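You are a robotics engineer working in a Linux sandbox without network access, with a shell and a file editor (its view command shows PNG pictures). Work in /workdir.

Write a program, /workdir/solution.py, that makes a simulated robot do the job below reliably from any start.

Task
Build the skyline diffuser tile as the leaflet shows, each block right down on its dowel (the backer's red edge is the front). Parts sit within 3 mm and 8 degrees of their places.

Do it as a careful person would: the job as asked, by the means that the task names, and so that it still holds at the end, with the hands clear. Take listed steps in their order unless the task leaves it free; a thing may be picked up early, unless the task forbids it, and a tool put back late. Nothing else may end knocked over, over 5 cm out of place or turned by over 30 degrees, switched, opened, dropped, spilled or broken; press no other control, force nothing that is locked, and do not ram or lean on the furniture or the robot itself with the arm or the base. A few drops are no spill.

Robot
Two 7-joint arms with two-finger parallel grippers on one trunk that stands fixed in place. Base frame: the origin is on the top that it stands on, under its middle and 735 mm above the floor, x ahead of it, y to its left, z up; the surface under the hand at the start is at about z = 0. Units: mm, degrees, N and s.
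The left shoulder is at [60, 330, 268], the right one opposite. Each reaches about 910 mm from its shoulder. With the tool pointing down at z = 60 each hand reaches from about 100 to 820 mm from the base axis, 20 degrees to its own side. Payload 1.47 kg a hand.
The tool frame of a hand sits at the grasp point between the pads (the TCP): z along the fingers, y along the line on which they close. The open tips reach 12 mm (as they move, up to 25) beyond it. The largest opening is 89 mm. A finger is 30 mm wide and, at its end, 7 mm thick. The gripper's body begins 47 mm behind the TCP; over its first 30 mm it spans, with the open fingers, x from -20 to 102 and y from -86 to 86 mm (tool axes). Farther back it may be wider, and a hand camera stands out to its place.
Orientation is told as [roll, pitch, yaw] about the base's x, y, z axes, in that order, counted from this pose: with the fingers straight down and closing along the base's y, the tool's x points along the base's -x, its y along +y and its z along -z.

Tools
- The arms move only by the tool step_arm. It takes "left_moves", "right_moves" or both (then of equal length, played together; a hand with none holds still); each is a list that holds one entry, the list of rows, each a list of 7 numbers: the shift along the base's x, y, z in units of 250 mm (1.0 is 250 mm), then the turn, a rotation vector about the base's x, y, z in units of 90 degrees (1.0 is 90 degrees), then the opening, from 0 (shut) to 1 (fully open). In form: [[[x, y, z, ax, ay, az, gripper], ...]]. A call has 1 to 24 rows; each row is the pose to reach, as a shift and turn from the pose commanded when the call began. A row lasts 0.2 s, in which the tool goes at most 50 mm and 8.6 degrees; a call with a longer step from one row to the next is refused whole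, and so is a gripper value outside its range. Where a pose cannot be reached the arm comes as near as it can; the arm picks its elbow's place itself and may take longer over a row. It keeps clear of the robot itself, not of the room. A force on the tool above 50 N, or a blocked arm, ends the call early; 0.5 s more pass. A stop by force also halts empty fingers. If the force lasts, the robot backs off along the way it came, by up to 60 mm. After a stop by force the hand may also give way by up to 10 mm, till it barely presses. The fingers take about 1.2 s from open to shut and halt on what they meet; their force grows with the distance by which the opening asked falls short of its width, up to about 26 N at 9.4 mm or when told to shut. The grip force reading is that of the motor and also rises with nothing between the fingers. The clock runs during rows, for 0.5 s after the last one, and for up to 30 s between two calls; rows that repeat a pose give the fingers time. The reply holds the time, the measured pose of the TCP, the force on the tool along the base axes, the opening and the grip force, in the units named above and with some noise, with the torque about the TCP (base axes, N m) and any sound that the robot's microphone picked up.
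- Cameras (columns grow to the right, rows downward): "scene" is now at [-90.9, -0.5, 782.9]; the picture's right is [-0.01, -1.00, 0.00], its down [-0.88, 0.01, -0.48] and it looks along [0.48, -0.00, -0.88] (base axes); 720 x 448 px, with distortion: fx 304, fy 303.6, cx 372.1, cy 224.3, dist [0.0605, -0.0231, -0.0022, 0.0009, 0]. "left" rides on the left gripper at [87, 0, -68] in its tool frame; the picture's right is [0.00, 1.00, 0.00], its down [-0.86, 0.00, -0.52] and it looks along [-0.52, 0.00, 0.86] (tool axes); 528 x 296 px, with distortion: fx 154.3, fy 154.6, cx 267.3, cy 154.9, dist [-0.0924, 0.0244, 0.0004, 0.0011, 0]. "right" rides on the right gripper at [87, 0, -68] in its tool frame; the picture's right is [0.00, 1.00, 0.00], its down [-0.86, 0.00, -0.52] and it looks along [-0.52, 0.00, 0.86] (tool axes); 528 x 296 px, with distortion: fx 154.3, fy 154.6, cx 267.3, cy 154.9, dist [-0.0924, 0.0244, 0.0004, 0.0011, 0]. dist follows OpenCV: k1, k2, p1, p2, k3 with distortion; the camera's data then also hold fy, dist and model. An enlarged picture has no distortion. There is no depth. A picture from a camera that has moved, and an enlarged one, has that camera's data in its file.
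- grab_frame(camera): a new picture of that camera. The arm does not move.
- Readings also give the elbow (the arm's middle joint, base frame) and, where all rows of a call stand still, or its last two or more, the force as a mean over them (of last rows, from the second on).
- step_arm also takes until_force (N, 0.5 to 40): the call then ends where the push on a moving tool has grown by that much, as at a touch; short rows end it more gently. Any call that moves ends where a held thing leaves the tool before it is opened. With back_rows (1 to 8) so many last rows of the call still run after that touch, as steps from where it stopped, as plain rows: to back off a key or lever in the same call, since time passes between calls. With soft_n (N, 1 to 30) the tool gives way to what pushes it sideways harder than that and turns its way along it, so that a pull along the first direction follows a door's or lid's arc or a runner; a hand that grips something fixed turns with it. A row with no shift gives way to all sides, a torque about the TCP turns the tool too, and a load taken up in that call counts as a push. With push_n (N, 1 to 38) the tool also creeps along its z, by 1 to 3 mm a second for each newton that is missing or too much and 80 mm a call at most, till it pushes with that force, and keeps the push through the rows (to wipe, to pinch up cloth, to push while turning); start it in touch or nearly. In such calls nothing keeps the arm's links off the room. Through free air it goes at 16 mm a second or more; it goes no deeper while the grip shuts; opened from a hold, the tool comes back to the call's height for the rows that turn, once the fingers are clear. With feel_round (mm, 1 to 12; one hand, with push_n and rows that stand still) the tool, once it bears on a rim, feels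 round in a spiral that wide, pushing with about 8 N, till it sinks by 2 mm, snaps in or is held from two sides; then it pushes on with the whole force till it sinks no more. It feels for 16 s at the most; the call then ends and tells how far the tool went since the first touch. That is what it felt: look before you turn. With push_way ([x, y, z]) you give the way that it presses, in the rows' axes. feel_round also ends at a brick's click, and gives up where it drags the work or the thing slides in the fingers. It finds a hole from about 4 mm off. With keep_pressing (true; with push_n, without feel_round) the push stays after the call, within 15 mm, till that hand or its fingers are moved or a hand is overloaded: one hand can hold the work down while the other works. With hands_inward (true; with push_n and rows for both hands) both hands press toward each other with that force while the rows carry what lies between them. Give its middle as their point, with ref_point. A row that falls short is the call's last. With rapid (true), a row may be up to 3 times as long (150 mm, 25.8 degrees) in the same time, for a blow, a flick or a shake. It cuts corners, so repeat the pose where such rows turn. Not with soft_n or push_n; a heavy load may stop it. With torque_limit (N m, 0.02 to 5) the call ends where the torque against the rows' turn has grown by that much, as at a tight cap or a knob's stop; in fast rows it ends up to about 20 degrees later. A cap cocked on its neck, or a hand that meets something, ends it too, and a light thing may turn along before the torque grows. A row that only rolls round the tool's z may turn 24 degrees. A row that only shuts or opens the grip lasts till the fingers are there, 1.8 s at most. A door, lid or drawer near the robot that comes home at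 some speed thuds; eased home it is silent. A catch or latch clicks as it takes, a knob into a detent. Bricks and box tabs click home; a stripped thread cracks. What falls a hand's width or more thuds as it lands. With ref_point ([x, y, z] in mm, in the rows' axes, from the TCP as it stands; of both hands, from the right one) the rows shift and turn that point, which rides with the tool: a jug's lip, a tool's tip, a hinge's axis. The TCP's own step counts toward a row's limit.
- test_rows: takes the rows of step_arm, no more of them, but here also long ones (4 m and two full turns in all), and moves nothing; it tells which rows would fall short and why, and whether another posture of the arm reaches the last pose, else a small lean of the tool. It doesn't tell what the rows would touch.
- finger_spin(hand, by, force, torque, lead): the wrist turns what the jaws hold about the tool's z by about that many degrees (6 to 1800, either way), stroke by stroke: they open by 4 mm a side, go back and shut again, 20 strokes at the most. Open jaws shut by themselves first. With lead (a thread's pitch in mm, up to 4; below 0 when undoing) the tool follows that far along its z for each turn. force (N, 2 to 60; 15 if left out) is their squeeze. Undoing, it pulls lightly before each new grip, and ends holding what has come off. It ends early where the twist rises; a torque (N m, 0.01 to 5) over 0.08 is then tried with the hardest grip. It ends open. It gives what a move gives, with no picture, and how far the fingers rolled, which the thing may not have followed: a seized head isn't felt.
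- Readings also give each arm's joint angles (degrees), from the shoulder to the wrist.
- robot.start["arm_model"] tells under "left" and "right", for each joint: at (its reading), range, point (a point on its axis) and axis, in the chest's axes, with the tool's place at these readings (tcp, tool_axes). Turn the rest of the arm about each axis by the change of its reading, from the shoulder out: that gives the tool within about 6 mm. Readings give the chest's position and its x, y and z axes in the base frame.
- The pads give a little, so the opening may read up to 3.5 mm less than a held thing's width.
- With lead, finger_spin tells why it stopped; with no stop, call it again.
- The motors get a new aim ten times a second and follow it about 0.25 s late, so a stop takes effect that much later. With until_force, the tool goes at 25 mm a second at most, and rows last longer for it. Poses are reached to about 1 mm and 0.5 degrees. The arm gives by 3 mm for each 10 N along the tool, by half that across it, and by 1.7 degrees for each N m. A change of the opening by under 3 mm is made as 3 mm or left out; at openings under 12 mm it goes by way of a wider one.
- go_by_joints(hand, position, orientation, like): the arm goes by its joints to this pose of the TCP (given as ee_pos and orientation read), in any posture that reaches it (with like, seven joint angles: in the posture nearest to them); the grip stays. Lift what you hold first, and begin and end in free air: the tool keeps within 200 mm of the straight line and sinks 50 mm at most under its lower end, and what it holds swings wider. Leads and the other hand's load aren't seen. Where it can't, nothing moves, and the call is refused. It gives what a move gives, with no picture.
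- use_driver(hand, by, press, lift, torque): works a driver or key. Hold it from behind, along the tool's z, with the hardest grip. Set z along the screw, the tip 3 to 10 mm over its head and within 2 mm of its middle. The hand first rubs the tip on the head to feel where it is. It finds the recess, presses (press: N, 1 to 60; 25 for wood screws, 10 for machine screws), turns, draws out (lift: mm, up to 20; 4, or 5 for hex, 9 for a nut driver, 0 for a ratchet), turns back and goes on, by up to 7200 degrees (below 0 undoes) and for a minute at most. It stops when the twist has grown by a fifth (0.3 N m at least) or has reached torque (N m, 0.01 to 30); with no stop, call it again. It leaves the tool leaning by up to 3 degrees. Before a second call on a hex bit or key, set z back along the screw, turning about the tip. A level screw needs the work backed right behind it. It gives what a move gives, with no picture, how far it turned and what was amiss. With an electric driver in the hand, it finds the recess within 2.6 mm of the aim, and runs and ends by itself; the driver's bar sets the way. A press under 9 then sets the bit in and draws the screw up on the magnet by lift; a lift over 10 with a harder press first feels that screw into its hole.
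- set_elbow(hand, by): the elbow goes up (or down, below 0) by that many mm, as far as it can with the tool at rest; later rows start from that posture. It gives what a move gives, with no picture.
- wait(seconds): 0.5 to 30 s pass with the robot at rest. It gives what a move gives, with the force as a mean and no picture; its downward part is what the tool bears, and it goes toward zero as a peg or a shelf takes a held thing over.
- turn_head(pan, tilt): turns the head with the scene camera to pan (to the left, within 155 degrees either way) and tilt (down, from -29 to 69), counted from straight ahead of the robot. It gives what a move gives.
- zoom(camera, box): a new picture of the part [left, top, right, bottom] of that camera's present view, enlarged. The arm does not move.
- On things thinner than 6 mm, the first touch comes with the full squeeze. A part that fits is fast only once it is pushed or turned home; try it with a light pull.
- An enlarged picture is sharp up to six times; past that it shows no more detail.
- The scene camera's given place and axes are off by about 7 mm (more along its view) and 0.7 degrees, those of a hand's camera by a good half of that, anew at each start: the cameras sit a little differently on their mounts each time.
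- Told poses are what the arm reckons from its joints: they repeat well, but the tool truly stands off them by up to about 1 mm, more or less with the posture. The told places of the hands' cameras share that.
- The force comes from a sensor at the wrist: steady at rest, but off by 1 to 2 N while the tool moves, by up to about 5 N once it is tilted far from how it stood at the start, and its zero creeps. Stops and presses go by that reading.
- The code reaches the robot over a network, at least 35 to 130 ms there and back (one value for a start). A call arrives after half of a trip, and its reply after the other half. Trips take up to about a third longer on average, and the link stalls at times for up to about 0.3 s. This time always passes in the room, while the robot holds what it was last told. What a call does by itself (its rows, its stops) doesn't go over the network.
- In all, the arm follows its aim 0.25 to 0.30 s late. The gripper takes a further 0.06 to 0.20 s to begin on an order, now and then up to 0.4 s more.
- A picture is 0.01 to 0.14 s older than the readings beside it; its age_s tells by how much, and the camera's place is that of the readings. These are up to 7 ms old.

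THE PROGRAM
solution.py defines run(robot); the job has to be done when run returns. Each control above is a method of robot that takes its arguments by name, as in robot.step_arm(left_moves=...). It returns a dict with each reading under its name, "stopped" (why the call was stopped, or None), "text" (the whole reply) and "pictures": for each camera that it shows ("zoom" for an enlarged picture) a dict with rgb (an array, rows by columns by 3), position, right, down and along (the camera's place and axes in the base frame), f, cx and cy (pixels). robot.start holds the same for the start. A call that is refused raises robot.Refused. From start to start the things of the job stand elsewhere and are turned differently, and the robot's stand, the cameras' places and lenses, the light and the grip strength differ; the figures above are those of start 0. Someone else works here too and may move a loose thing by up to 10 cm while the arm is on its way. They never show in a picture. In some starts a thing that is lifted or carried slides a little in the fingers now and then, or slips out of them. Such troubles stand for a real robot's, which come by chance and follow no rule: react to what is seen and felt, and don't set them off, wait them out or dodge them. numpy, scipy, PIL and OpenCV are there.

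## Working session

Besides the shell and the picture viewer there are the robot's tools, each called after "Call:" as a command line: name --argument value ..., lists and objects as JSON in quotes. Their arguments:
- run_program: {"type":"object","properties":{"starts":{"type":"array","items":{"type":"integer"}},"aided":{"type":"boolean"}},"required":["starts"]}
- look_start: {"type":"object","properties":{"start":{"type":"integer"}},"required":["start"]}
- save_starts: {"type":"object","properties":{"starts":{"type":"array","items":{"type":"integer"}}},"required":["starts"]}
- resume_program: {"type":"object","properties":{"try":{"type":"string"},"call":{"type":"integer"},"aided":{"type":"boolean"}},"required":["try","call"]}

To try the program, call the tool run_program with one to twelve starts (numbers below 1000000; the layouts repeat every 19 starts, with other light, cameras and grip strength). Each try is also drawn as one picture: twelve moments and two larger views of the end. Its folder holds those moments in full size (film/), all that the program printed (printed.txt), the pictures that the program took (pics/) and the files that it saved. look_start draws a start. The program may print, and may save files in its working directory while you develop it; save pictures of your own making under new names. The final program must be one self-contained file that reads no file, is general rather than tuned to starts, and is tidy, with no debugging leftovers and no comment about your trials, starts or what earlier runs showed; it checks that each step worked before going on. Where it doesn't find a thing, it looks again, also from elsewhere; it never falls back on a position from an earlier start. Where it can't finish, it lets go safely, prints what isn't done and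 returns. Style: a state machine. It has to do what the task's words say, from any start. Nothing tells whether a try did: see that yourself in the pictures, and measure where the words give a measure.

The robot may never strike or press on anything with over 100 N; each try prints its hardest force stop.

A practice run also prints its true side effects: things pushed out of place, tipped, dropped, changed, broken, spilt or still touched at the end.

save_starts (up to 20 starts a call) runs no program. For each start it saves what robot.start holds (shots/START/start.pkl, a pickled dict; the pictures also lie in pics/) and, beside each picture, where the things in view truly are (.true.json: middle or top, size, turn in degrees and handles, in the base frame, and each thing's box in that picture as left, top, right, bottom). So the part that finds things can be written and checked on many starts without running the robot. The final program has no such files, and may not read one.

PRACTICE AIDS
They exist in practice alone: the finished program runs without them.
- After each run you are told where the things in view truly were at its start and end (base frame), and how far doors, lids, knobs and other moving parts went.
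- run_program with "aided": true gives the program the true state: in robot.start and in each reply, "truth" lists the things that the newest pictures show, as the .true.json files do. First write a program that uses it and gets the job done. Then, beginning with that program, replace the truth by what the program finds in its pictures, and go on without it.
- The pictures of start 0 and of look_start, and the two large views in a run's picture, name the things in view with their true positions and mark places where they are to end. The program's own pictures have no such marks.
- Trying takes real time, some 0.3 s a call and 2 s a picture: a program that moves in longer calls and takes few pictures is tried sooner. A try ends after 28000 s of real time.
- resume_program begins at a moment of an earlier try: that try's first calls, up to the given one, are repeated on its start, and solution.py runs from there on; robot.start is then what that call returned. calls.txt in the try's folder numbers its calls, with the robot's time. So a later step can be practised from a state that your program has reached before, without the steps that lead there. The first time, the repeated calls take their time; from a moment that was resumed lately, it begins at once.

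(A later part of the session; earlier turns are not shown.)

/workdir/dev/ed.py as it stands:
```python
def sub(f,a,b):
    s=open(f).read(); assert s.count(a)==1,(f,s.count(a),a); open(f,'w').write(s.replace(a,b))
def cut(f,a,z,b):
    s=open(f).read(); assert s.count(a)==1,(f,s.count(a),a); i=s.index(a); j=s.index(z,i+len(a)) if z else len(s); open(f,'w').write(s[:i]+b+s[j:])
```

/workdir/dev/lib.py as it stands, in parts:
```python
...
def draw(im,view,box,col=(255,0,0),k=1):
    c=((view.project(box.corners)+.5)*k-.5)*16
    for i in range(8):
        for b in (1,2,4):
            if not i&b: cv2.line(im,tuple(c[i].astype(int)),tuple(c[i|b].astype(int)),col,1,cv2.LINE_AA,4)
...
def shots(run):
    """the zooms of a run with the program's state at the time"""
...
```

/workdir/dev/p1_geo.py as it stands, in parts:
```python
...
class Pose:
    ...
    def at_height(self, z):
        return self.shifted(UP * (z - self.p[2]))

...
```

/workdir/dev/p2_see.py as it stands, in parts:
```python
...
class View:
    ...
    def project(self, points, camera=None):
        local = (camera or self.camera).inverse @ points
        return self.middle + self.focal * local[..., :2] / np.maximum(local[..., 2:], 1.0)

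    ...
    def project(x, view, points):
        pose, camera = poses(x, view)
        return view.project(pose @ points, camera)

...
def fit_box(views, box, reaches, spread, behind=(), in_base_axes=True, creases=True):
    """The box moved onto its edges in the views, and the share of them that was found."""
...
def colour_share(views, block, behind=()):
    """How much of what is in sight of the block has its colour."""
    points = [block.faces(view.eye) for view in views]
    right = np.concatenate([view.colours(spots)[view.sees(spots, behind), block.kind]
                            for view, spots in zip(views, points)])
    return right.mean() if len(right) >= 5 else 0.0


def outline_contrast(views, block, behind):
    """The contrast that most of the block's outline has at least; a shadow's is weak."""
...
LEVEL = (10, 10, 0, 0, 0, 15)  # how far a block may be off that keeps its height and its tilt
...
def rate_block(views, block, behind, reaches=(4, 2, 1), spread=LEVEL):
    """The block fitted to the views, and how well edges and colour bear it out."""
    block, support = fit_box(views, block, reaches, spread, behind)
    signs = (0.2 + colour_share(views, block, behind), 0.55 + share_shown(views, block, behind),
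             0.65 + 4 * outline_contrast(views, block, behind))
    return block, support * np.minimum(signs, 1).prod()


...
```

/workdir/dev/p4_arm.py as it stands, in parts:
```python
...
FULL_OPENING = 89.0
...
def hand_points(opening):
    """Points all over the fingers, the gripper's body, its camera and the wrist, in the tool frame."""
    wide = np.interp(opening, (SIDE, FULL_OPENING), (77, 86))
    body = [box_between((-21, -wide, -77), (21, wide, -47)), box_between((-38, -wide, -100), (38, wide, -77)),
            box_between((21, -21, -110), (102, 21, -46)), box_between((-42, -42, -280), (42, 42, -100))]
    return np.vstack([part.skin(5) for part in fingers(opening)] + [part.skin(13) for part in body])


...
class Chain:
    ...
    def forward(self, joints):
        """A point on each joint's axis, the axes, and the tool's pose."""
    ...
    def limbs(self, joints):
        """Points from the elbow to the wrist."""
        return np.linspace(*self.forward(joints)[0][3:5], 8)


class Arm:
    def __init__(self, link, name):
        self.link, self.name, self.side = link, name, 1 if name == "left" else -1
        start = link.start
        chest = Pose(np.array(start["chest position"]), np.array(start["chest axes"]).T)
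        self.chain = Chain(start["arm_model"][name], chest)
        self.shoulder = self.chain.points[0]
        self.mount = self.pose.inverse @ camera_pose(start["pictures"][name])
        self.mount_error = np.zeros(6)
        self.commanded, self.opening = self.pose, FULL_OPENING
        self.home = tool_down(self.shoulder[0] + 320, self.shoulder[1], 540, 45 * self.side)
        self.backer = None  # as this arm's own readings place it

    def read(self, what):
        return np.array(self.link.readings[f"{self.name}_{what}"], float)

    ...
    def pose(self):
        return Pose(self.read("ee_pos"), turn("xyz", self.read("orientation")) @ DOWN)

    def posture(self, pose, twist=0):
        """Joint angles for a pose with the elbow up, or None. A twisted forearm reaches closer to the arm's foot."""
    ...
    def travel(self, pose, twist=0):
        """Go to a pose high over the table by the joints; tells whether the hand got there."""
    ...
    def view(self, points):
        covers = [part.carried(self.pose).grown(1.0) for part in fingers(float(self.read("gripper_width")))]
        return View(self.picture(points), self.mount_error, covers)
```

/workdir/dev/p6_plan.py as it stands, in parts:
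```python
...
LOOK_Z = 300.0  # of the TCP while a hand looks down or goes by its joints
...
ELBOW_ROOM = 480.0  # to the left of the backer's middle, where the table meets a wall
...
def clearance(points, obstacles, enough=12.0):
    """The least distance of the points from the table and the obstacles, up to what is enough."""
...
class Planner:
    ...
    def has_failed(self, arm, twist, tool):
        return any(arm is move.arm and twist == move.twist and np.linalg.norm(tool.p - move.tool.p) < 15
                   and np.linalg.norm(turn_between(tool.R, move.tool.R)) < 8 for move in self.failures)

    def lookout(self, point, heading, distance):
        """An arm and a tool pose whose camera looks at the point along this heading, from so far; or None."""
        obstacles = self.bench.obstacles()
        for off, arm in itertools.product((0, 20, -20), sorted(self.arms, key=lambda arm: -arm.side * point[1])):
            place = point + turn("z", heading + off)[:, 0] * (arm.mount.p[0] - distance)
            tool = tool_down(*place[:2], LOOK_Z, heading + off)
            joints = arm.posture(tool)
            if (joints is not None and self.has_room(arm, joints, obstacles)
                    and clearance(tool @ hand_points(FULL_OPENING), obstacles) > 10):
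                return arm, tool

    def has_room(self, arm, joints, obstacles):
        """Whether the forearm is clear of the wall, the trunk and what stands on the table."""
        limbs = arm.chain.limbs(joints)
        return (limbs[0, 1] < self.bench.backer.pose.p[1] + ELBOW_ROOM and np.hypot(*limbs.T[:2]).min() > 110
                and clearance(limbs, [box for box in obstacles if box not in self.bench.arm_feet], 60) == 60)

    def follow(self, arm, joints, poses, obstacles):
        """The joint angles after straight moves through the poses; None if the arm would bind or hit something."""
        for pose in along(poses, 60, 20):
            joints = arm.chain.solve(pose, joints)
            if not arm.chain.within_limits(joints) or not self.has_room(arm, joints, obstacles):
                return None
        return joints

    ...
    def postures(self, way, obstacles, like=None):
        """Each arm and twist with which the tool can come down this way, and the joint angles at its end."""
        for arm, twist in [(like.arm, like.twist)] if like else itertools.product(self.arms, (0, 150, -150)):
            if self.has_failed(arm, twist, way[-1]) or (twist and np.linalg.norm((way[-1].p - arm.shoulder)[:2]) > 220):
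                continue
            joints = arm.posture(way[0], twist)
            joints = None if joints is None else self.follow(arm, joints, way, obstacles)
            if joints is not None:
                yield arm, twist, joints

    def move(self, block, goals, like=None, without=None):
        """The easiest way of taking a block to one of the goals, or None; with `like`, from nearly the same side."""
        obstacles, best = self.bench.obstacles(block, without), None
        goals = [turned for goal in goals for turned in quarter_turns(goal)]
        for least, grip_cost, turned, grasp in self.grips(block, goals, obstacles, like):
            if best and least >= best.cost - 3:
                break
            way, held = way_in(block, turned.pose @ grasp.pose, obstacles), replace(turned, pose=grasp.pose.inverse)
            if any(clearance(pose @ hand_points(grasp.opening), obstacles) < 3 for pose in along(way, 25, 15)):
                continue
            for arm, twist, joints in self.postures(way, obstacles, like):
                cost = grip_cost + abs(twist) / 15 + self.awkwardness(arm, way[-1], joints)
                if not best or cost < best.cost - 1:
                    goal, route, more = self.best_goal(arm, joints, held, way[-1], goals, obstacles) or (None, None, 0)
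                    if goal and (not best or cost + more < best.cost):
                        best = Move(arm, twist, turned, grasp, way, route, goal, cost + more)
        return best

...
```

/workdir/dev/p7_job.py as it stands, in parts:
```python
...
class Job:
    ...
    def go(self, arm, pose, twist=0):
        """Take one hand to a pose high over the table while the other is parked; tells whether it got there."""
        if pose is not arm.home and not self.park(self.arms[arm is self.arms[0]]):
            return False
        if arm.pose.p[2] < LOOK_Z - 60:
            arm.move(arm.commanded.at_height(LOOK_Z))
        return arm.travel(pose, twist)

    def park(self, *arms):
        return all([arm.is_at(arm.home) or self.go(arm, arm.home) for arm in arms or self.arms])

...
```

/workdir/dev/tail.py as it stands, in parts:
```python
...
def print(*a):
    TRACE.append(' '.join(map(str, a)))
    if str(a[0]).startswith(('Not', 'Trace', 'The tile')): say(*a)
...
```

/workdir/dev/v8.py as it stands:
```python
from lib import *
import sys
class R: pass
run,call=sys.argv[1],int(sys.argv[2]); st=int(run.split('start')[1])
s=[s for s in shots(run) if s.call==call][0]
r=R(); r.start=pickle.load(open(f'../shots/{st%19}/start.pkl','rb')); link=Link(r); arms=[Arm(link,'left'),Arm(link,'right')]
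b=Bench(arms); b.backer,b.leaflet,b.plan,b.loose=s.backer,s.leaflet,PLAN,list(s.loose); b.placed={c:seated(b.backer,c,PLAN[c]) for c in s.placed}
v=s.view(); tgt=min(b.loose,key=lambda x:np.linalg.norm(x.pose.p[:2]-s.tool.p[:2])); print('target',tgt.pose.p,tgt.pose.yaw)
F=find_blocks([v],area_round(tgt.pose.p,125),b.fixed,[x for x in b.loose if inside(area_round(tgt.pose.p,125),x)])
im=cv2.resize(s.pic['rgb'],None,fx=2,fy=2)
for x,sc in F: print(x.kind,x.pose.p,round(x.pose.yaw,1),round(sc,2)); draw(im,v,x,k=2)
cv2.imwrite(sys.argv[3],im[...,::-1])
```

```bash
cd /workdir/dev; python3 - <<'E'
from ed import *
sub('p4_arm.py','''        """Points from the elbow to the wrist."""
        return np.linspace(*self.forward(joints)[0][3:5], 8)
''','''        """Points from the elbow to the wrist, and at both ends of the wrist's housing."""
        points, axes, _ = self.forward(joints)
        return np.vstack([np.linspace(points[3], points[4], 8), points[4] + np.outer((-40, 40), axes[5])])
''')
sub('p4_arm.py','''        self.backer = None  # as this arm's own readings place it
''','''        self.home_joints = self.posture(self.home)
        self.twists = (0, -150) if self.side > 0 else (0, -150, 150)  # of the forearm; none with the elbow at the wall
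        self.backer = None  # as this arm's own readings place it
''')
sub('p6_plan.py','''            if (joints is not None and self.has_room(arm, joints, obstacles)
                    and clearance(tool @ hand_points(FULL_OPENING), obstacles) > 10):
''','''            if (self.swings_clear(arm, arm.home_joints, joints) and self.has_room(arm, joints, obstacles)
                    and clearance(tool @ hand_points(FULL_OPENING), obstacles) > 10):
''')
sub('p6_plan.py','''    def has_room(self, arm, joints, obstacles):
''','''    def swings_clear(self, arm, start, end):
        """Whether the elbow keeps off the wall while the arm goes from one posture to another by its joints."""
        limit = self.bench.backer.pose.p[1] + ELBOW_ROOM + 10 if self.bench.backer else np.inf
        return end is not None and all(arm.chain.limbs(joints)[0, 1] < limit for joints in np.linspace(start, end, 7)[1:])

    def has_room(self, arm, joints, obstacles):
''')
cut('p6_plan.py','''        for arm, twist in [(like.arm, like.twist)] if like else itertools.product(self.arms, (0, 150, -150)):''','''    def move(self, block''','''        choices = [(like.arm, like.twist)] if like else [(arm, twist) for arm in self.arms for twist in arm.twists]
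        for arm, twist in choices:
            if self.has_failed(arm, twist, way[-1]) or (twist and np.linalg.norm((way[-1].p - arm.shoulder)[:2]) > 220):
                continue
            joints = arm.posture(way[0], twist)
            if self.swings_clear(arm, arm.home_joints, joints):
                joints = self.follow(arm, joints, way, obstacles)
                if joints is not None:
                    yield arm, twist, joints

''')
sub('p7_job.py','''            arm.move(arm.commanded.at_height(LOOK_Z))
        return arm.travel(pose, twist)
''','''            arm.move(arm.commanded.at_height(LOOK_Z))
        joints = arm.read("joint angles")
        direct = abs(joints[4] - twist) < 90 and self.planner.swings_clear(arm, joints, arm.posture(pose, twist))
        return (direct or pose is arm.home or self.park(arm)) and arm.travel(pose, twist)
''')
E
python3 v8.py 019_start132 394 /tmp/a.png; python3 - <<'E'
from lib import *
s=[s for s in shots('019_start132') if s.call==394][0]; v=s.view(); b=[b for b in s.loose if not b.upright][0]; print(b.pose.p,b.pose.R[:,2])
x,sc=rate_block([v],b,[]); print(x.pose.p,sc,fit_box([v],b,(4,2,1),LEVEL)[1],colour_share([v],x),outline_contrast([v],x,[]))
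im=cv2.imread('/tmp/a.png'); draw(im,v,x,(0,255,0),2); px=v.project(b.pose.p)*2; cv2.imwrite('/tmp/a.png',cv2.resize(cv2.getRectSubPix(im,(400,400),tuple(map(float,px))),(600,600)))
E
```

```text
target [420.   136.49  19.05] 161.565051177078
3 [417.32 224.56  50.8 ] 3.9 0.98
2 [346.83 214.13  38.1 ] 74.8 0.98
1 [418.3  134.08  25.4 ] 46.1 0.84
[420.   136.49  19.05] [0.71 0.71 0.  ]
[419.6  135.12  19.05] 0.8312925170068027 0.9591836734693877 0.6666666666666666 0.15991209864616396
```

View /tmp/a.png

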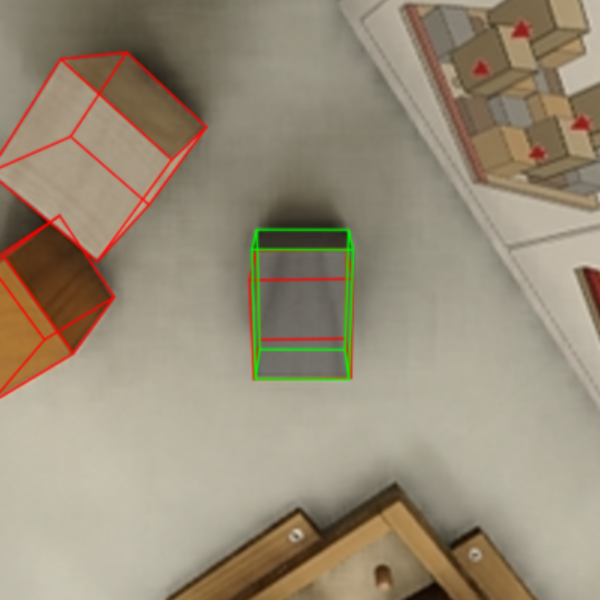

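```bash
cd /workdir/dev && wc -l p*.py tail.py && cat mk.sh && cat p1_*.py p2_*.py
```

```text
  241 p1_geo.py
  486 p2_see.py
   57 p3_leaflet.py
  207 p4_arm.py
  149 p5_bench.py
  294 p6_plan.py
  413 p7_job.py
   91 tail.py
 1938 total
#!/bin/bash
cd /workdir/dev
if [ "$1" = final ]; then cat p[0-9]_*.py > ../solution.py; else cat p[0-9]_*.py tail.py > ../solution.py; fi
python3 -c "import ast;ast.parse(open('../solution.py').read())"; python3 -m pyflakes ../solution.py 2>/dev/null | head; wc -l ../solution.py
"""Build the skyline diffuser tile: set sixteen blocks on the backer's dowels as the leaflet shows.

Units are mm, degrees and N. Places are in the robot's base frame unless a name says otherwise.
"""
import collections
import enum
import functools
import itertools
from dataclasses import dataclass, replace

import cv2
import numpy as np
from scipy.ndimage import gaussian_filter1d
from scipy.spatial.transform import Rotation

# The kit. A block's kind is its index here, which is also the order of the leaflet's steps.
KINDS = ("brown one-inch", "grey two-inch", "orange three-inch", "pale four-inch")
BROWN, GREY, ORANGE, PALE = range(4)
LENGTHS = (25.4, 50.8, 76.2, 101.6)
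SIDE, EDGE_RADIUS = 38.1, 0.8
PITCH = 39.3
BACKER_SIZE = (180.0, 180.0, 20.0)
PLATE_Z, DOWEL_TOP_Z, DOWEL_RADIUS = 12.0, 26.0, 4.0
CELLS = list(itertools.product(range(4), range(4)))  # (row from the back, column from the left)

UP = np.array([0.0, 0.0, 1.0])


# ---------------------------------------------------------------- geometry

def turn(axis, degrees):
    return Rotation.from_euler(axis, degrees, degrees=True).as_matrix()


def turn_by(rotation_vector):
    return cv2.Rodrigues(np.radians(np.asarray(rotation_vector, float)))[0]


def turn_between(start, end):
    """The rotation vector, in the base frame, that takes the axes `start` to `end`."""
    return np.degrees(cv2.Rodrigues(end @ start.T)[0].ravel())


def wrap(angle, period=360.0):
    return (angle + period / 2) % period - period / 2


def unit(vectors):
    return vectors / np.maximum(np.linalg.norm(vectors, axis=-1, keepdims=True), 1e-9)


def lattice(*axes):
    return np.stack(np.meshgrid(*axes, indexing="ij"), -1).reshape(-1, len(axes)).astype(float)


@dataclass(frozen=True, eq=False)
class Pose:
    p: np.ndarray
    R: np.ndarray

    @staticmethod
    def level(x, y, z, yaw=0.0):
        return Pose(np.array([x, y, z], float), turn("z", yaw))

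    def __matmul__(self, other):
        if isinstance(other, Pose):
            return Pose(self.p + self.R @ other.p, self.R @ other.R)
        return np.asarray(other, float) @ self.R.T + self.p

    @property
    def inverse(self):
        return Pose(-self.R.T @ self.p, self.R.T)

    @property
    def yaw(self):
        return np.degrees(np.arctan2(self.R[1, 0], self.R[0, 0]))

    def shifted(self, by):
        return Pose(self.p + by, self.R)

    def at_height(self, z):
        return self.shifted(UP * (z - self.p[2]))

    def nudged(self, change):
        """This pose after a shift and a rotation vector, both in its own axes."""
        return self @ Pose(np.asarray(change[:3], float), turn_by(change[3:]))

    def toward(self, other, part):
        return Pose(self.p + part * (other.p - self.p), turn_by(part * turn_between(self.R, other.R)) @ self.R)


def along(poses, mm, degrees):
    """Poses on the straight lines through the given ones, after the first, at most so far apart."""
    between = []
    for start, end in zip(poses, poses[1:]):
        steps = int(max(np.linalg.norm(end.p - start.p) / mm, np.linalg.norm(turn_between(start.R, end.R)) / degrees)) + 1
        between += [start.toward(end, (n + 1) / steps) for n in range(steps)]
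    return between


@dataclass(frozen=True, eq=False)
class Box:
    """A cuboid about its middle. A block's own z runs along its length, away from the hole."""
    pose: Pose
    size: tuple
    kind: int = -1

    @staticmethod
    def block(kind, pose):
        return Box(pose, (SIDE, SIDE, LENGTHS[kind]), kind)

    @property
    def half(self):
        return np.array(self.size) / 2

    def corners(self):
        return self.pose @ (lattice((-1, 1), (-1, 1), (-1, 1)) * self.half)

    def bounds(self):
        return self.corners.min(0), self.corners.max(0)

    @property
    def bottom(self):
        return self.bounds[0][2]

    @property
    def top(self):
        return self.bounds[1][2]

    @property
    def upright(self):
        return self.pose.R[2, 2] > 0.99

    def carried(self, frame):
        return replace(self, pose=frame @ self.pose)

    def nudged(self, *change):
        return replace(self, pose=self.pose.nudged(change))

    def grown(self, by):
        return replace(self, size=tuple(np.array(self.size) + 2 * np.asarray(by)))

    def distance(self, points):
        """Of each point from the surface; below zero inside."""
        out = np.abs(self.pose.inverse @ points) - self.half
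        return np.linalg.norm(np.maximum(out, 0), axis=-1) + np.minimum(out.max(-1), 0)

    def skin(self, spacing):
        """Points all over the surface."""
        points = lattice(*[np.linspace(-h, h, int(np.ceil(2 * h / spacing)) + 1) for h in self.half])
        return self.pose @ points[(np.abs(points) > self.half - 1e-6).any(1)]

    def entry(self, eye, points):
        """Where the line from the eye to each point enters the box, as a part of its length; else infinity."""
        start = self.pose.inverse @ eye
        way = self.pose.inverse @ points - start + 1e-9
        a, b = (-self.half - start) / way, (self.half - start) / way
        enters, leaves = np.minimum(a, b).max(-1), np.maximum(a, b).min(-1)
        return np.where((enters < leaves) & (leaves > 0), enters, np.inf)

    def hides(self, eye, points):
        return self.entry(eye, points) < 1

    def outline(self, eye, creases=True, count=7):
        """Points on the edges that the eye sees, and the edges' directions, in the box's own axes."""
        eye = self.pose.inverse @ eye
        radius = EDGE_RADIUS if self.kind >= 0 else 0.0
        points, ways = [], []
        for axis, i, j in ((0, 1, 2), (1, 0, 2), (2, 0, 1)):
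            for signs in np.array([(-1, -1), (-1, 1), (1, -1), (1, 1)]):
                corner = signs * self.half[[i, j]]
                sight = signs * (eye[[i, j]] - corner)
                faces = (sight > 0).sum()
                if faces == 1 or (faces == 2 and creases):
                    outward = unit(np.abs(sight[::-1]) if faces == 1 else np.ones(2))
                    edge = np.zeros((count, 3))
                    edge[:, axis] = np.linspace(-0.8, 0.8, count) * self.half[axis]
                    edge[:, [i, j]] = corner - radius * signs * (1 - outward)
                    points.append(edge)
                    ways.append(np.tile(np.eye(3)[axis], (count, 1)))
        return np.vstack(points), np.vstack(ways)

    def faces(self, eye):
        """Points on the faces that are turned to the eye, in the base frame."""
        eye = self.pose.inverse @ eye
        spots = lattice((-0.6, 0, 0.6), (-0.6, 0, 0.6))
        seen = [np.insert(spots, axis, np.sign(eye[axis]), axis=1) for axis in range(3)
                if abs(eye[axis]) - self.half[axis] > 0.15 * np.linalg.norm(eye)]
        return self.pose @ (np.vstack(seen) * self.half)


class Pillar(Box):
    """A round column that just fills its box."""

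    def distance(self, points):
        local = self.pose.inverse @ points
        return np.maximum(np.linalg.norm(local[..., :2], axis=-1) - self.half[0], np.abs(local[..., 2]) - self.half[2])


def box_between(low, high, kind=-1):
    return Box(Pose(np.add(low, high) / 2, np.eye(3)), tuple(np.abs(np.subtract(high, low))), kind)


TABLE = box_between((-500, -1500, -100), (1500, 1500, 0))


def apart(a, b):
    """The level distance between the middles of two boxes."""
    return np.linalg.norm((a.pose.p - b.pose.p)[:2])


def overlap(a, b):
    return a.distance(b.pose.p) < 60 and a.distance(b.grown(-4).skin(15)).min() < 0


def area_round(point, reach):
    """An area of the table, as (least x, most x, least y, most y)."""
    return point[0] - reach, point[0] + reach, point[1] - reach, point[1] + reach


def area_corners(area, height):
    return lattice(area[:2], area[2:], (0, height))


def inside(area, box):
    return area[0] < box.pose.p[0] < area[1] and area[2] < box.pose.p[1] < area[3]


def cell_offset(cell):
    """A dowel's place in the backer's axes, whose x points away from the red edge."""
    return np.array([1.5 - cell[0], 1.5 - cell[1], 0.0]) * PITCH


def seated(backer, cell, kind):
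    """A block as it sits right down on the dowel of this cell."""
    pose = backer.pose @ Pose(cell_offset(cell), np.eye(3))
    return Box.block(kind, pose.at_height(PLATE_Z + LENGTHS[kind] / 2))


# ---------------------------------------------------------------- pictures

def camera_pose(picture):
    return Pose(np.array(picture["position"], float),
                np.column_stack([picture["right"], picture["down"], picture["along"]]))


def read_pixels(image, pixels):
    flat = np.clip(pixels, -1, 4000).reshape(-1, 2).astype(np.float32)
    parts = [cv2.remap(image, part[:, None], None, cv2.INTER_LINEAR, borderMode=cv2.BORDER_REPLICATE)
             for part in np.array_split(flat, len(flat) // 30000 + 1) if len(part)]
    return np.concatenate(parts or [image[:0, :1]]).reshape(pixels.shape[:-1] + image.shape[2:])


def opponent(rgb):
    """Brightness, red against green, green against blue."""
    red, green, blue = np.moveaxis(rgb, -1, 0)
    return np.stack([(red + green + blue) / 3, red - green, green - blue], -1)


def kind_colours(hue):
    light, red, yellow = np.moveaxis(hue, -1, 0)
    return np.stack([(red > 0.14) & (yellow < 0.42) & (light < -0.55) & (red < 0.65),
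                     (np.abs(red) < 0.075) & (yellow < 0.06) & (light < -0.24) & (light > -1.6),
                     (red > 0.18) & (yellow > 0.42),
                     (red > 0.015) & (red < 0.2) & (yellow > -0.01) & (yellow < 0.45) & (light > -1.0)], -1)


class View:
    """An enlarged (undistorted) picture, with colours taken relative to the bare table."""

    def __init__(self, picture, mount_error=np.zeros(6), covers=()):
        self.told = camera_pose(picture)
        self.camera = self.told.nudged(mount_error)
        self.focal = picture["f"]
        self.middle = np.array([picture["cx"], picture["cy"]])
        self.covers = list(covers)
        rgb = picture["rgb"].astype(np.float32)
        self.size = np.array(rgb.shape[1::-1])
        rgb = (rgb + 2) / (self.table_colour(rgb) + 2)
        self.tone = opponent(rgb) * np.float32([1.0, 1.8, 1.3])
        self.hue = opponent(np.log(cv2.GaussianBlur(rgb, (0, 0), 1.5)))

    def table_colour(self, rgb):
        pixels = self.project(lattice(np.arange(60, 470, 6), np.arange(-460, 460, 6), [0]))
        colours = read_pixels(cv2.blur(rgb, (3, 3)), pixels[self.contains(pixels)])
        colours = colours if len(colours) > 100 else rgb[::4, ::4].reshape(-1, 3)
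        for channel, keep in ((colours[:, 1], 65), (colours[:, 1] / (colours[:, 0] + 1), 60)):
            colours = np.where((channel >= np.nanpercentile(channel, 100 - keep))[:, None], colours, np.nan)
        return np.nan_to_num(np.nanmedian(colours, 0), nan=128).astype(np.float32)

    @property
    def eye(self):
        return self.camera.p

    def project(self, points, camera=None):
        local = (camera or self.camera).inverse @ points
        return self.middle + self.focal * local[..., :2] / np.maximum(local[..., 2:], 1.0)

    def rays(self, pixels):
        return unit(np.insert((pixels - self.middle) / self.focal, 2, 1.0, axis=-1)) @ self.camera.R.T

    def onto_level(self, pixels, z):
        rays = self.rays(pixels)
        return self.eye + rays * (z - self.eye[2]) / rays[..., 2:]

    def contains(self, pixels, margin=3):
        return ((pixels >= margin) & (pixels < self.size - margin)).all(-1)

    def sees(self, points, behind=()):
        seen = self.contains(self.project(points))
        for box in [*self.covers, *behind]:
            seen &= ~box.hides(self.eye, points)
        return seen

    def pixels_per_mm(self, point):
        return self.focal / np.linalg.norm(point - self.eye)

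    def nearest_edges(self, pixels, normals, reach):
        """How far along its normal the clearest edge lies from each pixel, and its contrast."""
        steps = np.arange(-np.ceil(reach) - 4, np.ceil(reach) + 4.1, 0.5)
        line = pixels[:, None] + normals[:, None] * steps[:, None]
        along = normals[:, None, ::-1] * [1, -1]
        profile = read_pixels(self.tone, np.stack([line + k * along for k in range(-3, 4)])).mean(0)
        contrast = 7 * np.linalg.norm(gaussian_filter1d(profile, 2.2, axis=1, order=1), axis=2)
        left, here, right = contrast[:, :-2], contrast[:, 1:-1], contrast[:, 2:]
        steps = steps[1:-1]
        peaks = (here >= left) & (here >= right) & (np.abs(steps) <= reach + 0.5)
        merit = peaks * np.sqrt(here) * np.exp(-0.7 * (steps / reach) ** 2)
        best = np.arange(len(pixels)), merit.argmax(1)
        fine = 0.25 * (right - left)[best] / np.maximum((2 * here - left - right)[best], 1e-6)
        return steps[best[1]] + np.clip(fine, -0.25, 0.25), (here * peaks)[best]

    def colours(self, points):
        """For each point and each kind of block, whether the picture has that kind's colour there."""
        return kind_colours(read_pixels(self.hue, self.project(points)))

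    def red_bars(self):
        """The pixels of each patch of the backer's red, the largest first."""
        red = (self.hue[..., 1] > 0.55) & (self.hue[..., 2] < 0.35)
        _, labels, stats, _ = cv2.connectedComponentsWithStats(red.astype(np.uint8))
        order = [n for n in np.argsort(-stats[:, 4]) if n > 0 and stats[n, 4] > 40]
        return [np.argwhere(labels == n)[:, ::-1].astype(float) for n in order[:12]]


CLEAR_EDGE = 0.03


def fit_edges(views, x, spread, reaches, poses, features, slack=0.3):
    """Adjust the unknowns x till a model's edges lie on the edges in the views.

    poses(x, view) gives the model's and the camera's pose; features(pose, view) gives points on the
    visible edges and their directions. spread is how far x may be off; reaches and slack are in mm.
    Returns x and the share of the edges that the pictures bear out.
    """
    first, x, spread = np.array(x, float), np.array(x, float), np.array(spread, float)
    support = 0.0

    def project(x, view, points):
        pose, camera = poses(x, view)
        return view.project(pose @ points, camera)

    def misses(x):
        return np.concatenate([((project(x, view, points) - edge) * normals).sum(1) / scale
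                               for view, points, edge, normals, scale in found])

    for reach in reaches:
        found, contrasts, blur = [], [], []
        for view in views:
            pose = poses(x, view)[0]
            points, ways = features(pose, view)
< truncated lines 387-465 >
...ots[view.colours(spots)[:, kind]]
    ring = 9 * lattice((-1, 0, 1), (-1, 0, 1), [0])
    spots = spots[view.colours(spots[:, None] + ring)[..., kind].mean(1) > 0.6]
    if not len(spots):
        return []
    outward = np.array([(1, 0, 0), (-1, 0, 0), (0, 1, 0), (0, -1, 0)])[:, None]
    rim = (outward + outward[..., [1, 0, 2]] * np.linspace(-0.7, 0.7, 5)[:, None]) * SIDE / 2
    tone = cv2.GaussianBlur(view.tone, (0, 0), max(1.0, view.pixels_per_mm(spots.mean(0))))
    yaws = np.arange(0, 90, 7.5)
    scores = []
    for yaw in yaws:
        rims = [spots[:, None, None] + (rim + step * outward) @ turn("z", yaw).T for step in (-2.5, 2.5)]
        inner, outer = read_pixels(tone, view.project(np.array(rims)))
        scores.append(np.log(np.minimum(np.linalg.norm(inner - outer, axis=-1), 0.3) + 0.02).mean((1, 2)))
    best, scores = np.argmax(scores, 0), np.max(scores, 0)
    against_table = np.all([np.isinf(box.entry(view.eye, spots)) for box in fixed], axis=0)
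    guesses = []
    for group in (against_table, ~against_table):
        for _ in range(count):
            n = np.where(group, scores, -np.inf).argmax()
            if group[n] and scores[n] > np.log(0.05):
                guesses.append(Box.block(kind, Pose.level(*spots[n, :2], LENGTHS[kind] / 2, yaws[best[n]])))
                scores[np.linalg.norm(spots - spots[n], axis=1) < 11] = -np.inf
    return guesses


def rate_block(views, block, behind, reaches=(4, 2, 1), spread=LEVEL):
    """The block fitted to the views, and how well edges and colour bear it out."""
    block, support = fit_box(views, block, reaches, spread, behind)
    signs = (0.2 + colour_share(views, block, behind), 0.55 + share_shown(views, block, behind),
             0.65 + 4 * outline_contrast(views, block, behind))
    return block, support * np.minimum(signs, 1).prod()


def find_blocks(views, area, fixed, known):
    """The known blocks that are still there and others that stand in the area, each with its rating."""
    spots = lattice(np.arange(*area[:2], 3), np.arange(*area[2:], 3), [0])
    for box in fixed:
        spots = spots[box.distance(spots + UP * 5) > 12]
    guesses = list(known)
    for view, kind in itertools.product(views, range(4)):
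        guesses += [guess for guess in standing_guesses(view, kind, spots, fixed)
                    if not any(guess.kind == other.kind and apart(guess, other) < 2 for other in guesses[len(known):])]
    left = [rate_block(views, guess, fixed) for guess in guesses]
    found, behind = [], list(fixed)
    while left:
        block, score = left.pop(int(np.argmax([score for _, score in left])))
        if score < 0.55:
            break
        found.append((block, score))
        behind.append(block.grown(1.0))
        left = [rate_block(views, guess, behind, (3, 1.5, 1))
                if any(block.hides(view.eye, guess.skin(20)).any() for view in views) else (guess, score)
                for guess, score in left if score > 0.15 and not overlap(block, guess)]
    return found


# ---------------------------------------------------------------- finding a fallen block

class Traces:
    """Where a view has one kind's colour: +1 if nothing known accounts for it, -1 where it has not."""

    def __init__(self, view, kind, known):
        self.view = view
        hue = view.hue[::2, ::2]
        ahead = view.eye + view.rays(2.0 * np.moveaxis(np.indices(hue.shape[:2]), 0, -1)[..., ::-1])
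        boxes = [TABLE, *view.covers, *known]
        ranges = np.array([box.entry(view.eye, ahead) for box in boxes])
        alike = np.array([box.kind == kind or (box.kind < 0 and box is not TABLE) for box in boxes])[ranges.argmin(0)]
        signs = np.where(kind_colours(hue)[..., kind], np.where(alike, 0.25, 1.0), -1.0)
        self.signs = cv2.GaussianBlur(signs.astype(np.float32), (0, 0), 1.0)
        self.ranges = np.minimum(ranges.min(0), 5000).astype(np.float32)

    def at(self, points):
        """The sign at each point; zero where it is out of sight."""
        pixels = self.view.project(points)
        in_front = np.linalg.norm(points - self.view.eye, axis=-1) < read_pixels(self.ranges, pixels / 2) + 2
        return read_pixels(self.signs, pixels / 2) * (in_front & self.view.contains(pixels))


def outline_scores(traces, kind, places, turns):
    """For blocks at these places and turns, the mean area that they cover of the traces."""
    half = np.array([SIDE, SIDE, LENGTHS[kind]]) / 2
    normals = np.vstack([np.eye(3), -np.eye(3)])
    spots = lattice(*[(-0.75, -0.25, 0.25, 0.75)] * 2)
    spots = np.array([np.insert(spots, n % 3, normals[n].sum(), axis=1) for n in range(6)]) * half
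    points = places[:, None, None] + np.einsum("nij,fsj->nfsi", turns, spots)
    areas = np.tile(4 * half.prod() / half, 2)
    scores = 0.0
    for trace in traces:
        facing = np.einsum("nij,fj,ni->nf", turns, normals, unit(trace.view.eye - places))
        scores += (np.maximum(facing, 0) * areas * trace.at(points).mean(-1)).sum(1) / len(traces)
    return scores - 100 * np.maximum(np.abs(turns[:, 2]) @ half - places[:, 2], 0)


def fallen_guesses(views, kind, known, area):
    """Blocks in any pose that cover the unexplained colour best, found by trial and improvement."""
    traces = [Traces(view, kind, known) for view in views]
    spots = lattice(np.arange(*area[:2], 8), np.arange(*area[2:], 8), np.arange(15, 150, 10))
    merit = sum(trace.at(spots + offset) for trace in traces for offset in 7 * np.vstack([np.eye(3), -np.eye(3)]))
    random = np.random.default_rng(0)
    places = np.repeat(spots[np.argsort(-merit)[:150]], 2, axis=0)
    turns = Rotation.random(len(places), random_state=0).as_matrix()
    for size in np.geomspace(10, 1, 14):
        count, steps = len(places), random.normal(size=(len(places), 16, 6)) * size * np.linspace(0, 1, 16)[:, None]
        places = (places[:, None] + steps[..., :3]).reshape(-1, 3)
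        turns = Rotation.from_rotvec(3 * steps[..., 3:].reshape(-1, 3), degrees=True).as_matrix() @ turns.repeat(16, 0)
        scores = outline_scores(traces, kind, places, turns)
        best = 16 * np.arange(count) + scores.reshape(count, 16).argmax(1)
        best = best[np.argsort(-scores[best])][:max(40, int(0.8 * count))]
        places, turns, scores = places[best], turns[best], scores[best]
    guesses = []
    for place, axes in zip(places[scores > 100], turns):
        guess = Box.block(kind, Pose(place, axes))
        if all(np.abs(other.distance(guess.corners)).max() > 4 for other in guesses):
            guesses.append(guess)
    return guesses[:12]


def laid_flat(block):
    """The block exactly flat on the table, if it nearly is."""
    axis = np.abs(block.pose.R[2]).argmax()
    normal = block.pose.R[:, axis] * np.sign(block.pose.R[2, axis])
    if normal[2] < 0.995 or block.pose.p[2] > block.half[axis] + 3:
        return block
    flat = Rotation.align_vectors([UP], [normal])[0].as_matrix() @ block.pose.R
    return replace(block, pose=Pose(block.pose.p, flat).at_height(block.half[axis]))


def rests(block, known):
    """Whether the block lies on the table, on the backer's dowels or on other blocks."""
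    under = [box.grown((0, 0, DOWEL_TOP_Z - PLATE_Z)) if box.top == PLATE_Z else box for box in known if box.kind >= 0]
    points = block.skin(8)
    points = points[points[:, 2] < block.pose.p[2]]
    return block.bottom > -4 and (block.bottom < 10 or any(box.distance(points).min() < 4 for box in under))


def find_fallen(views, kind, known, area):
    """A block of this kind besides the known things, however it lies; or None."""
    fits = [rate_block(views, guess, known, (6, 4, 3, 2, 1.5), (8, 8, 8, 20, 20, 20))
            for guess in fallen_guesses(views, kind, known, area)]
    solid = [box if box.kind >= 0 else box.grown(-10) for box in known]  # furniture is known with a margin
    fits = [(score, block) for block, score in fits
            if score > 0.55 and rests(block, known) and not any(overlap(box, block) for box in solid)]
    return laid_flat(max(fits, key=lambda fit: fit[0])[1]) if fits else None


def right_way_round(view, block, behind):
    """The block with its own z pointing away from the hole; None unless the view shows an end face well."""
    end = np.sign((block.pose.inverse @ view.eye)[2])
    middle = block.pose @ (UP * end * block.half[2])
    circle = np.array([turn("z", angle)[:, 0] for angle in range(0, 360, 30)]) @ block.pose.R.T
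    rings = middle + np.array([1.5, 3, 8, 10])[:, None, None] * circle
    if end * block.pose.R[:, 2] @ unit(view.eye - middle) < 0.35 or not view.sees(rings[:3], behind).all():
        return None
    light = read_pixels(view.hue[..., 0], view.project(rings))
    has_hole = np.median(light[2:]) - np.percentile(light[:2], 20) > 0.25
    return block.nudged(0, 0, 0, 0, 180, 0) if has_hole == (end > 0) else block


# ---------------------------------------------------------------- finding the backer

def bar_on_level(view, pixels, z):
    """Middle, length and facing of a red bar at this height; the facing points away from the robot."""
    points = view.onto_level(pixels, z)[:, :2]
    way = np.linalg.eigh(np.cov(points.T))[1][:, 1]
    low, high = np.percentile((points - points.mean(0)) @ way, [0.5, 99.5])
    return points.mean(0) + way * (low + high) / 2, high - low, wrap(np.degrees(np.arctan2(way[1], way[0])) - 90, 180)


def backer_edges(pose, view):
    """The backer's outline and the flanks of its dowels."""
    points, ways = Box(pose, BACKER_SIZE).outline(view.eye, creases=False, count=16)
    points, ways = [points], [ways]
    for cell in CELLS:
        sight = (pose.inverse @ view.eye - cell_offset(cell))
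        heading = np.arctan2(sight[1], sight[0])
        angles = heading + np.radians([-120, -90, -60, -20, 20, 60, 90, 120])
        heights = np.array([23.5, 18, 12, 12, 12, 12, 18, 23.5]) - BACKER_SIZE[2] / 2
        cos, sin = np.cos(angles), np.sin(angles)
        points.append(cell_offset(cell) + np.column_stack([DOWEL_RADIUS * cos, DOWEL_RADIUS * sin, heights]))
        ways.append(0.1 * np.column_stack([-sin, cos, 0 * cos]))
    points, ways = np.vstack(points), np.vstack(ways)
    seen = view.sees(pose @ points)
    return points[seen], ways[seen]


def backer_at(x, y, yaw):
    return Box(Pose.level(x, y, BACKER_SIZE[2] / 2, yaw), BACKER_SIZE)


def backer_behind_bar(view, pixels, facing):
    """The backer whose red edge this bar would be, if its length fits."""
    middle, length, yaw = bar_on_level(view, pixels, BACKER_SIZE[2] - 1)
    if abs(length - BACKER_SIZE[1]) < 20:
        return backer_at(*(middle + 85 * turn("z", yaw + facing)[:2, 0]), yaw + facing)


def onto_dowels(view, backer):
    """The backer shifted to where the view shows sixteen reddish spots in its grid."""
    dowels = np.array([(backer.pose @ cell_offset(cell)) * [1, 1, 0] for cell in CELLS]) + UP * (PLATE_Z + 7)
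    shifts = lattice(np.arange(-30, 31, 1.5), np.arange(-30, 31, 1.5), [0])
    red = cv2.GaussianBlur(view.hue[..., 1], (0, 0), 1.5 * view.pixels_per_mm(backer.pose.p))
    ring = np.array([turn("z", backer.pose.yaw + yaw)[:, 0] for yaw in range(0, 360, 45)])
    pixels = view.project(dowels + shifts[:, None])
    around = read_pixels(red, view.project(dowels[:, None] + 12 * ring + shifts[:, None, None])).max(-1)
    scores = (np.sqrt(np.clip(read_pixels(red, pixels) - around, 0, 0.1)) * view.contains(pixels)).sum(1)
    return replace(backer, pose=backer.pose.shifted(shifts[scores.argmax()]))


def calibrate(pictures, backer, doubt, mount_doubt):
    """The backer and the camera's mounting error that together explain the pictures, and their support.

    The backer may be off by `doubt`, the camera by `mount_doubt` and by three times that along its view.
    """
    def poses(x, view):
        return backer_at(*x[:3]).pose, view.told.nudged(x[3:])

    spread = np.r_[doubt, doubt, doubt / 4, mount_doubt * np.array([1, 1, 3, 0.12, 0.12, 0.12])]
    fits = []
    for depth in mount_doubt * np.array([0, 2.5, -2.5, 5, -5]):
        views = [View(picture, [0, 0, depth, 0, 0, 0]) for picture in pictures]
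        shifts = np.concatenate([(onto_dowels(view, backer).pose.p - backer.pose.p)[:2] for view in views])
        terms = np.vstack([np.hstack([np.eye(2), -view.camera.R[:2, :2]]) for view in views])
        x = np.linalg.solve(terms.T @ terms + np.diag(spread[[0, 1, 3, 4]] ** -2), terms.T @ shifts)
        first = [*backer.pose.p[:2] + x[:2], backer.pose.yaw, *x[2:], depth, 0, 0, 0]
        fits.append(fit_edges(views, first, spread, (3, 3, 2, 1.5, 1, 0.7), poses, backer_edges))
    x, support = max(fits, key=lambda fit: fit[1])
    return backer_at(*x[:3]), x[3:], support


def find_backer(picture):
    view = View(picture)
    for pixels, facing in itertools.product(view.red_bars(), (0, 180)):
        guess = backer_behind_bar(view, pixels, facing)
        if guess:
            backer, _, support = calibrate([picture], guess, 20, 7)
            if support > 0.6:
                return backer


def fit_tile(view, backer, placed):
    """The backer as this one view shows it, going by the blocks on it as well."""
    def edges(pose, view):
        shift = pose @ backer.pose.inverse
        blocks = [block.carried(shift) for block in placed]
        points, ways = backer_edges(pose, view)
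        for block in blocks:
            own, own_ways = block.outline(view.eye, creases=False)
            frame = pose.inverse @ block.pose
            points, ways = np.vstack([points, frame @ own]), np.vstack([ways, own_ways @ frame.R.T])
        seen = view.sees(pose @ points, [block.grown(-0.7) for block in blocks])
        return points[seen], ways[seen]

    x, support = fit_edges([view], [*backer.pose.p[:2], backer.pose.yaw], (0.7, 0.7, 0.2), (1.5, 1, 0.7),
                           lambda x, view: (backer_at(*x).pose, view.camera), edges)
    return backer_at(*x), support


def fit_held(view, block):
    """A held block where the view shows it between the pads, also if it has slid or swung in them."""
    def fit(slides, swings, freedom, creases=True):
        spread = (3, 0.1, freedom[0], 0.1, freedom[1], 0.1)
        starts = [block.nudged(*slide * down, 0, swing, 0) for slide in slides for swing in swings]
        return max((fit_box([view], start, (4, 2, 1, 0.7), spread, in_base_axes=False, creases=creases)
                    for start in starts), key=lambda fit: fit[1])

    down = -unit(block.pose.R[2] * [1, 0, 1])
    firm, firm_support = fit([0], [0], (0.15, 0.15), creases=False)
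    slid, slid_support = fit((0, 5, 10, 15), [0], (4, 0.15))
    swung, support = fit((0, 5, 10, 15), (0, 6, -6, 14, -14), (4, 4))
    swing = np.linalg.norm(turn_between(block.pose.R, swung.pose.R))
    if swing > 2 and support > max(firm_support, slid_support, 0.77) + 0.13:
        return swung
    if np.linalg.norm(slid.pose.p - firm.pose.p) > 2.4 and slid_support > max(firm_support, 0.6) + 0.04:
        return slid
    return firm
```

```bash
cd /workdir/dev && sed -n 130,235p p2_see.py
```

```text
            pose = poses(x, view)[0]
            points, ways = features(pose, view)
            if not len(points):
                continue
            pixels, scale = project(x, view, points), view.pixels_per_mm(pose.p)
            normals = unit(project(x, view, points + ways) - pixels)[:, ::-1] * [1, -1]
            offsets, contrast = view.nearest_edges(pixels, normals, max(reach * scale, 1.5))
            found.append((view, points, pixels + normals * offsets[:, None], normals, scale))
            contrasts.append(contrast)
            blur.append(np.full(len(points), max(slack, 0.5 / scale)))
        if not found:
            return x, 0.0
        contrast, blur = np.concatenate(contrasts), np.concatenate(blur)
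        slopes = np.column_stack([(misses(x + step) - misses(x)) / 0.01 for step in 0.01 * np.eye(len(x))])
        for _ in range(4):
            miss = misses(x)
            weights = np.minimum(contrast / (2 * CLEAR_EDGE), 1) ** 2 / (blur ** 2 + (reach / 5) ** 2 + miss ** 2)
            x = x - np.linalg.solve(slopes.T @ (weights[:, None] * slopes) + np.diag(spread ** -2),
                                    slopes.T @ (weights * miss) + (x - first) / spread ** 2)
        support = np.mean((np.abs(misses(x)) < 2.2 * blur) & (contrast > CLEAR_EDGE))
    return x, support


def fit_box(views, box, reaches, spread, behind=(), in_base_axes=True, creases=True):
    """The box moved onto its edges in the views, and the share of them that was found."""
    free = np.flatnonzero(spread)

    def moved(x):
        change = np.zeros(6)
        change[free] = x
        if in_base_axes:
            return Pose(box.pose.p + change[:3], turn_by(change[3:]) @ box.pose.R)
        return box.pose.nudged(change)

    def edges(pose, view):
        points, ways = replace(box, pose=pose).outline(view.eye, creases)
        seen = view.sees(pose @ points, behind)
        keep = seen if seen.sum() >= 14 else np.zeros_like(seen)
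        return points[keep], ways[keep]

    x, support = fit_edges(views, np.zeros(len(free)), np.array(spread)[free], reaches,
                           lambda x, view: (moved(x), view.camera), edges, slack=0.3 if len(views) == 1 else 0.7)
    return replace(box, pose=moved(x)), support


def share_shown(views, block, behind):
    """The most of the block's faces that one of the views has in sight."""
    return max(view.sees(block.faces(view.eye), behind).mean() for view in views)


def colour_share(views, block, behind=()):
    """How much of what is in sight of the block has its colour."""
    points = [block.faces(view.eye) for view in views]
    right = np.concatenate([view.colours(spots)[view.sees(spots, behind), block.kind]
                            for view, spots in zip(views, points)])
    return right.mean() if len(right) >= 5 else 0.0


def outline_contrast(views, block, behind):
    """The contrast that most of the block's outline has at least; a shadow's is weak."""
    contrasts = [np.zeros(1)]
    for view in views:
        points, ways = block.outline(view.eye, creases=False)
        seen = view.sees(block.pose @ points, behind)
        if seen.any():
            pixels, ahead = view.project(block.pose @ np.array([points[seen], (points + ways)[seen]]))
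            contrasts.append(view.nearest_edges(pixels, unit(ahead - pixels)[:, ::-1] * [1, -1], 1.5)[1])
    return np.percentile(np.concatenate(contrasts), 33)


# ---------------------------------------------------------------- finding standing blocks

LEVEL = (10, 10, 0, 0, 0, 15)  # how far a block may be off that keeps its height and its tilt


def standing_guesses(view, kind, spots, fixed):
    """Blocks at the spots where a patch of this kind's colour has the edges of its upper face."""
    count = 8 + len(spots) // 2000
    spots = spots + UP * LENGTHS[kind]
    spots = spots[view.sees(spots, fixed)]
    spots = spots[view.colours(spots)[:, kind]]
    ring = 9 * lattice((-1, 0, 1), (-1, 0, 1), [0])
    spots = spots[view.colours(spots[:, None] + ring)[..., kind].mean(1) > 0.6]
    if not len(spots):
        return []
    outward = np.array([(1, 0, 0), (-1, 0, 0), (0, 1, 0), (0, -1, 0)])[:, None]
    rim = (outward + outward[..., [1, 0, 2]] * np.linspace(-0.7, 0.7, 5)[:, None]) * SIDE / 2
    tone = cv2.GaussianBlur(view.tone, (0, 0), max(1.0, view.pixels_per_mm(spots.mean(0))))
    yaws = np.arange(0, 90, 7.5)
    scores = []
    for yaw in yaws:
        rims = [spots[:, None, None] + (rim + step * outward) @ turn("z", yaw).T for step in (-2.5, 2.5)]
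        inner, outer = read_pixels(tone, view.project(np.array(rims)))
        scores.append(np.log(np.minimum(np.linalg.norm(inner - outer, axis=-1), 0.3) + 0.02).mean((1, 2)))
    best, scores = np.argmax(scores, 0), np.max(scores, 0)
    against_table = np.all([np.isinf(box.entry(view.eye, spots)) for box in fixed], axis=0)
    guesses = []
    for group in (against_table, ~against_table):
        for _ in range(count):
            n = np.where(group, scores, -np.inf).argmax()
            if group[n] and scores[n] > np.log(0.05):
                guesses.append(Box.block(kind, Pose.level(*spots[n, :2], LENGTHS[kind] / 2, yaws[best[n]])))
                scores[np.linalg.norm(spots - spots[n], axis=1) < 11] = -np.inf
    return guesses
```

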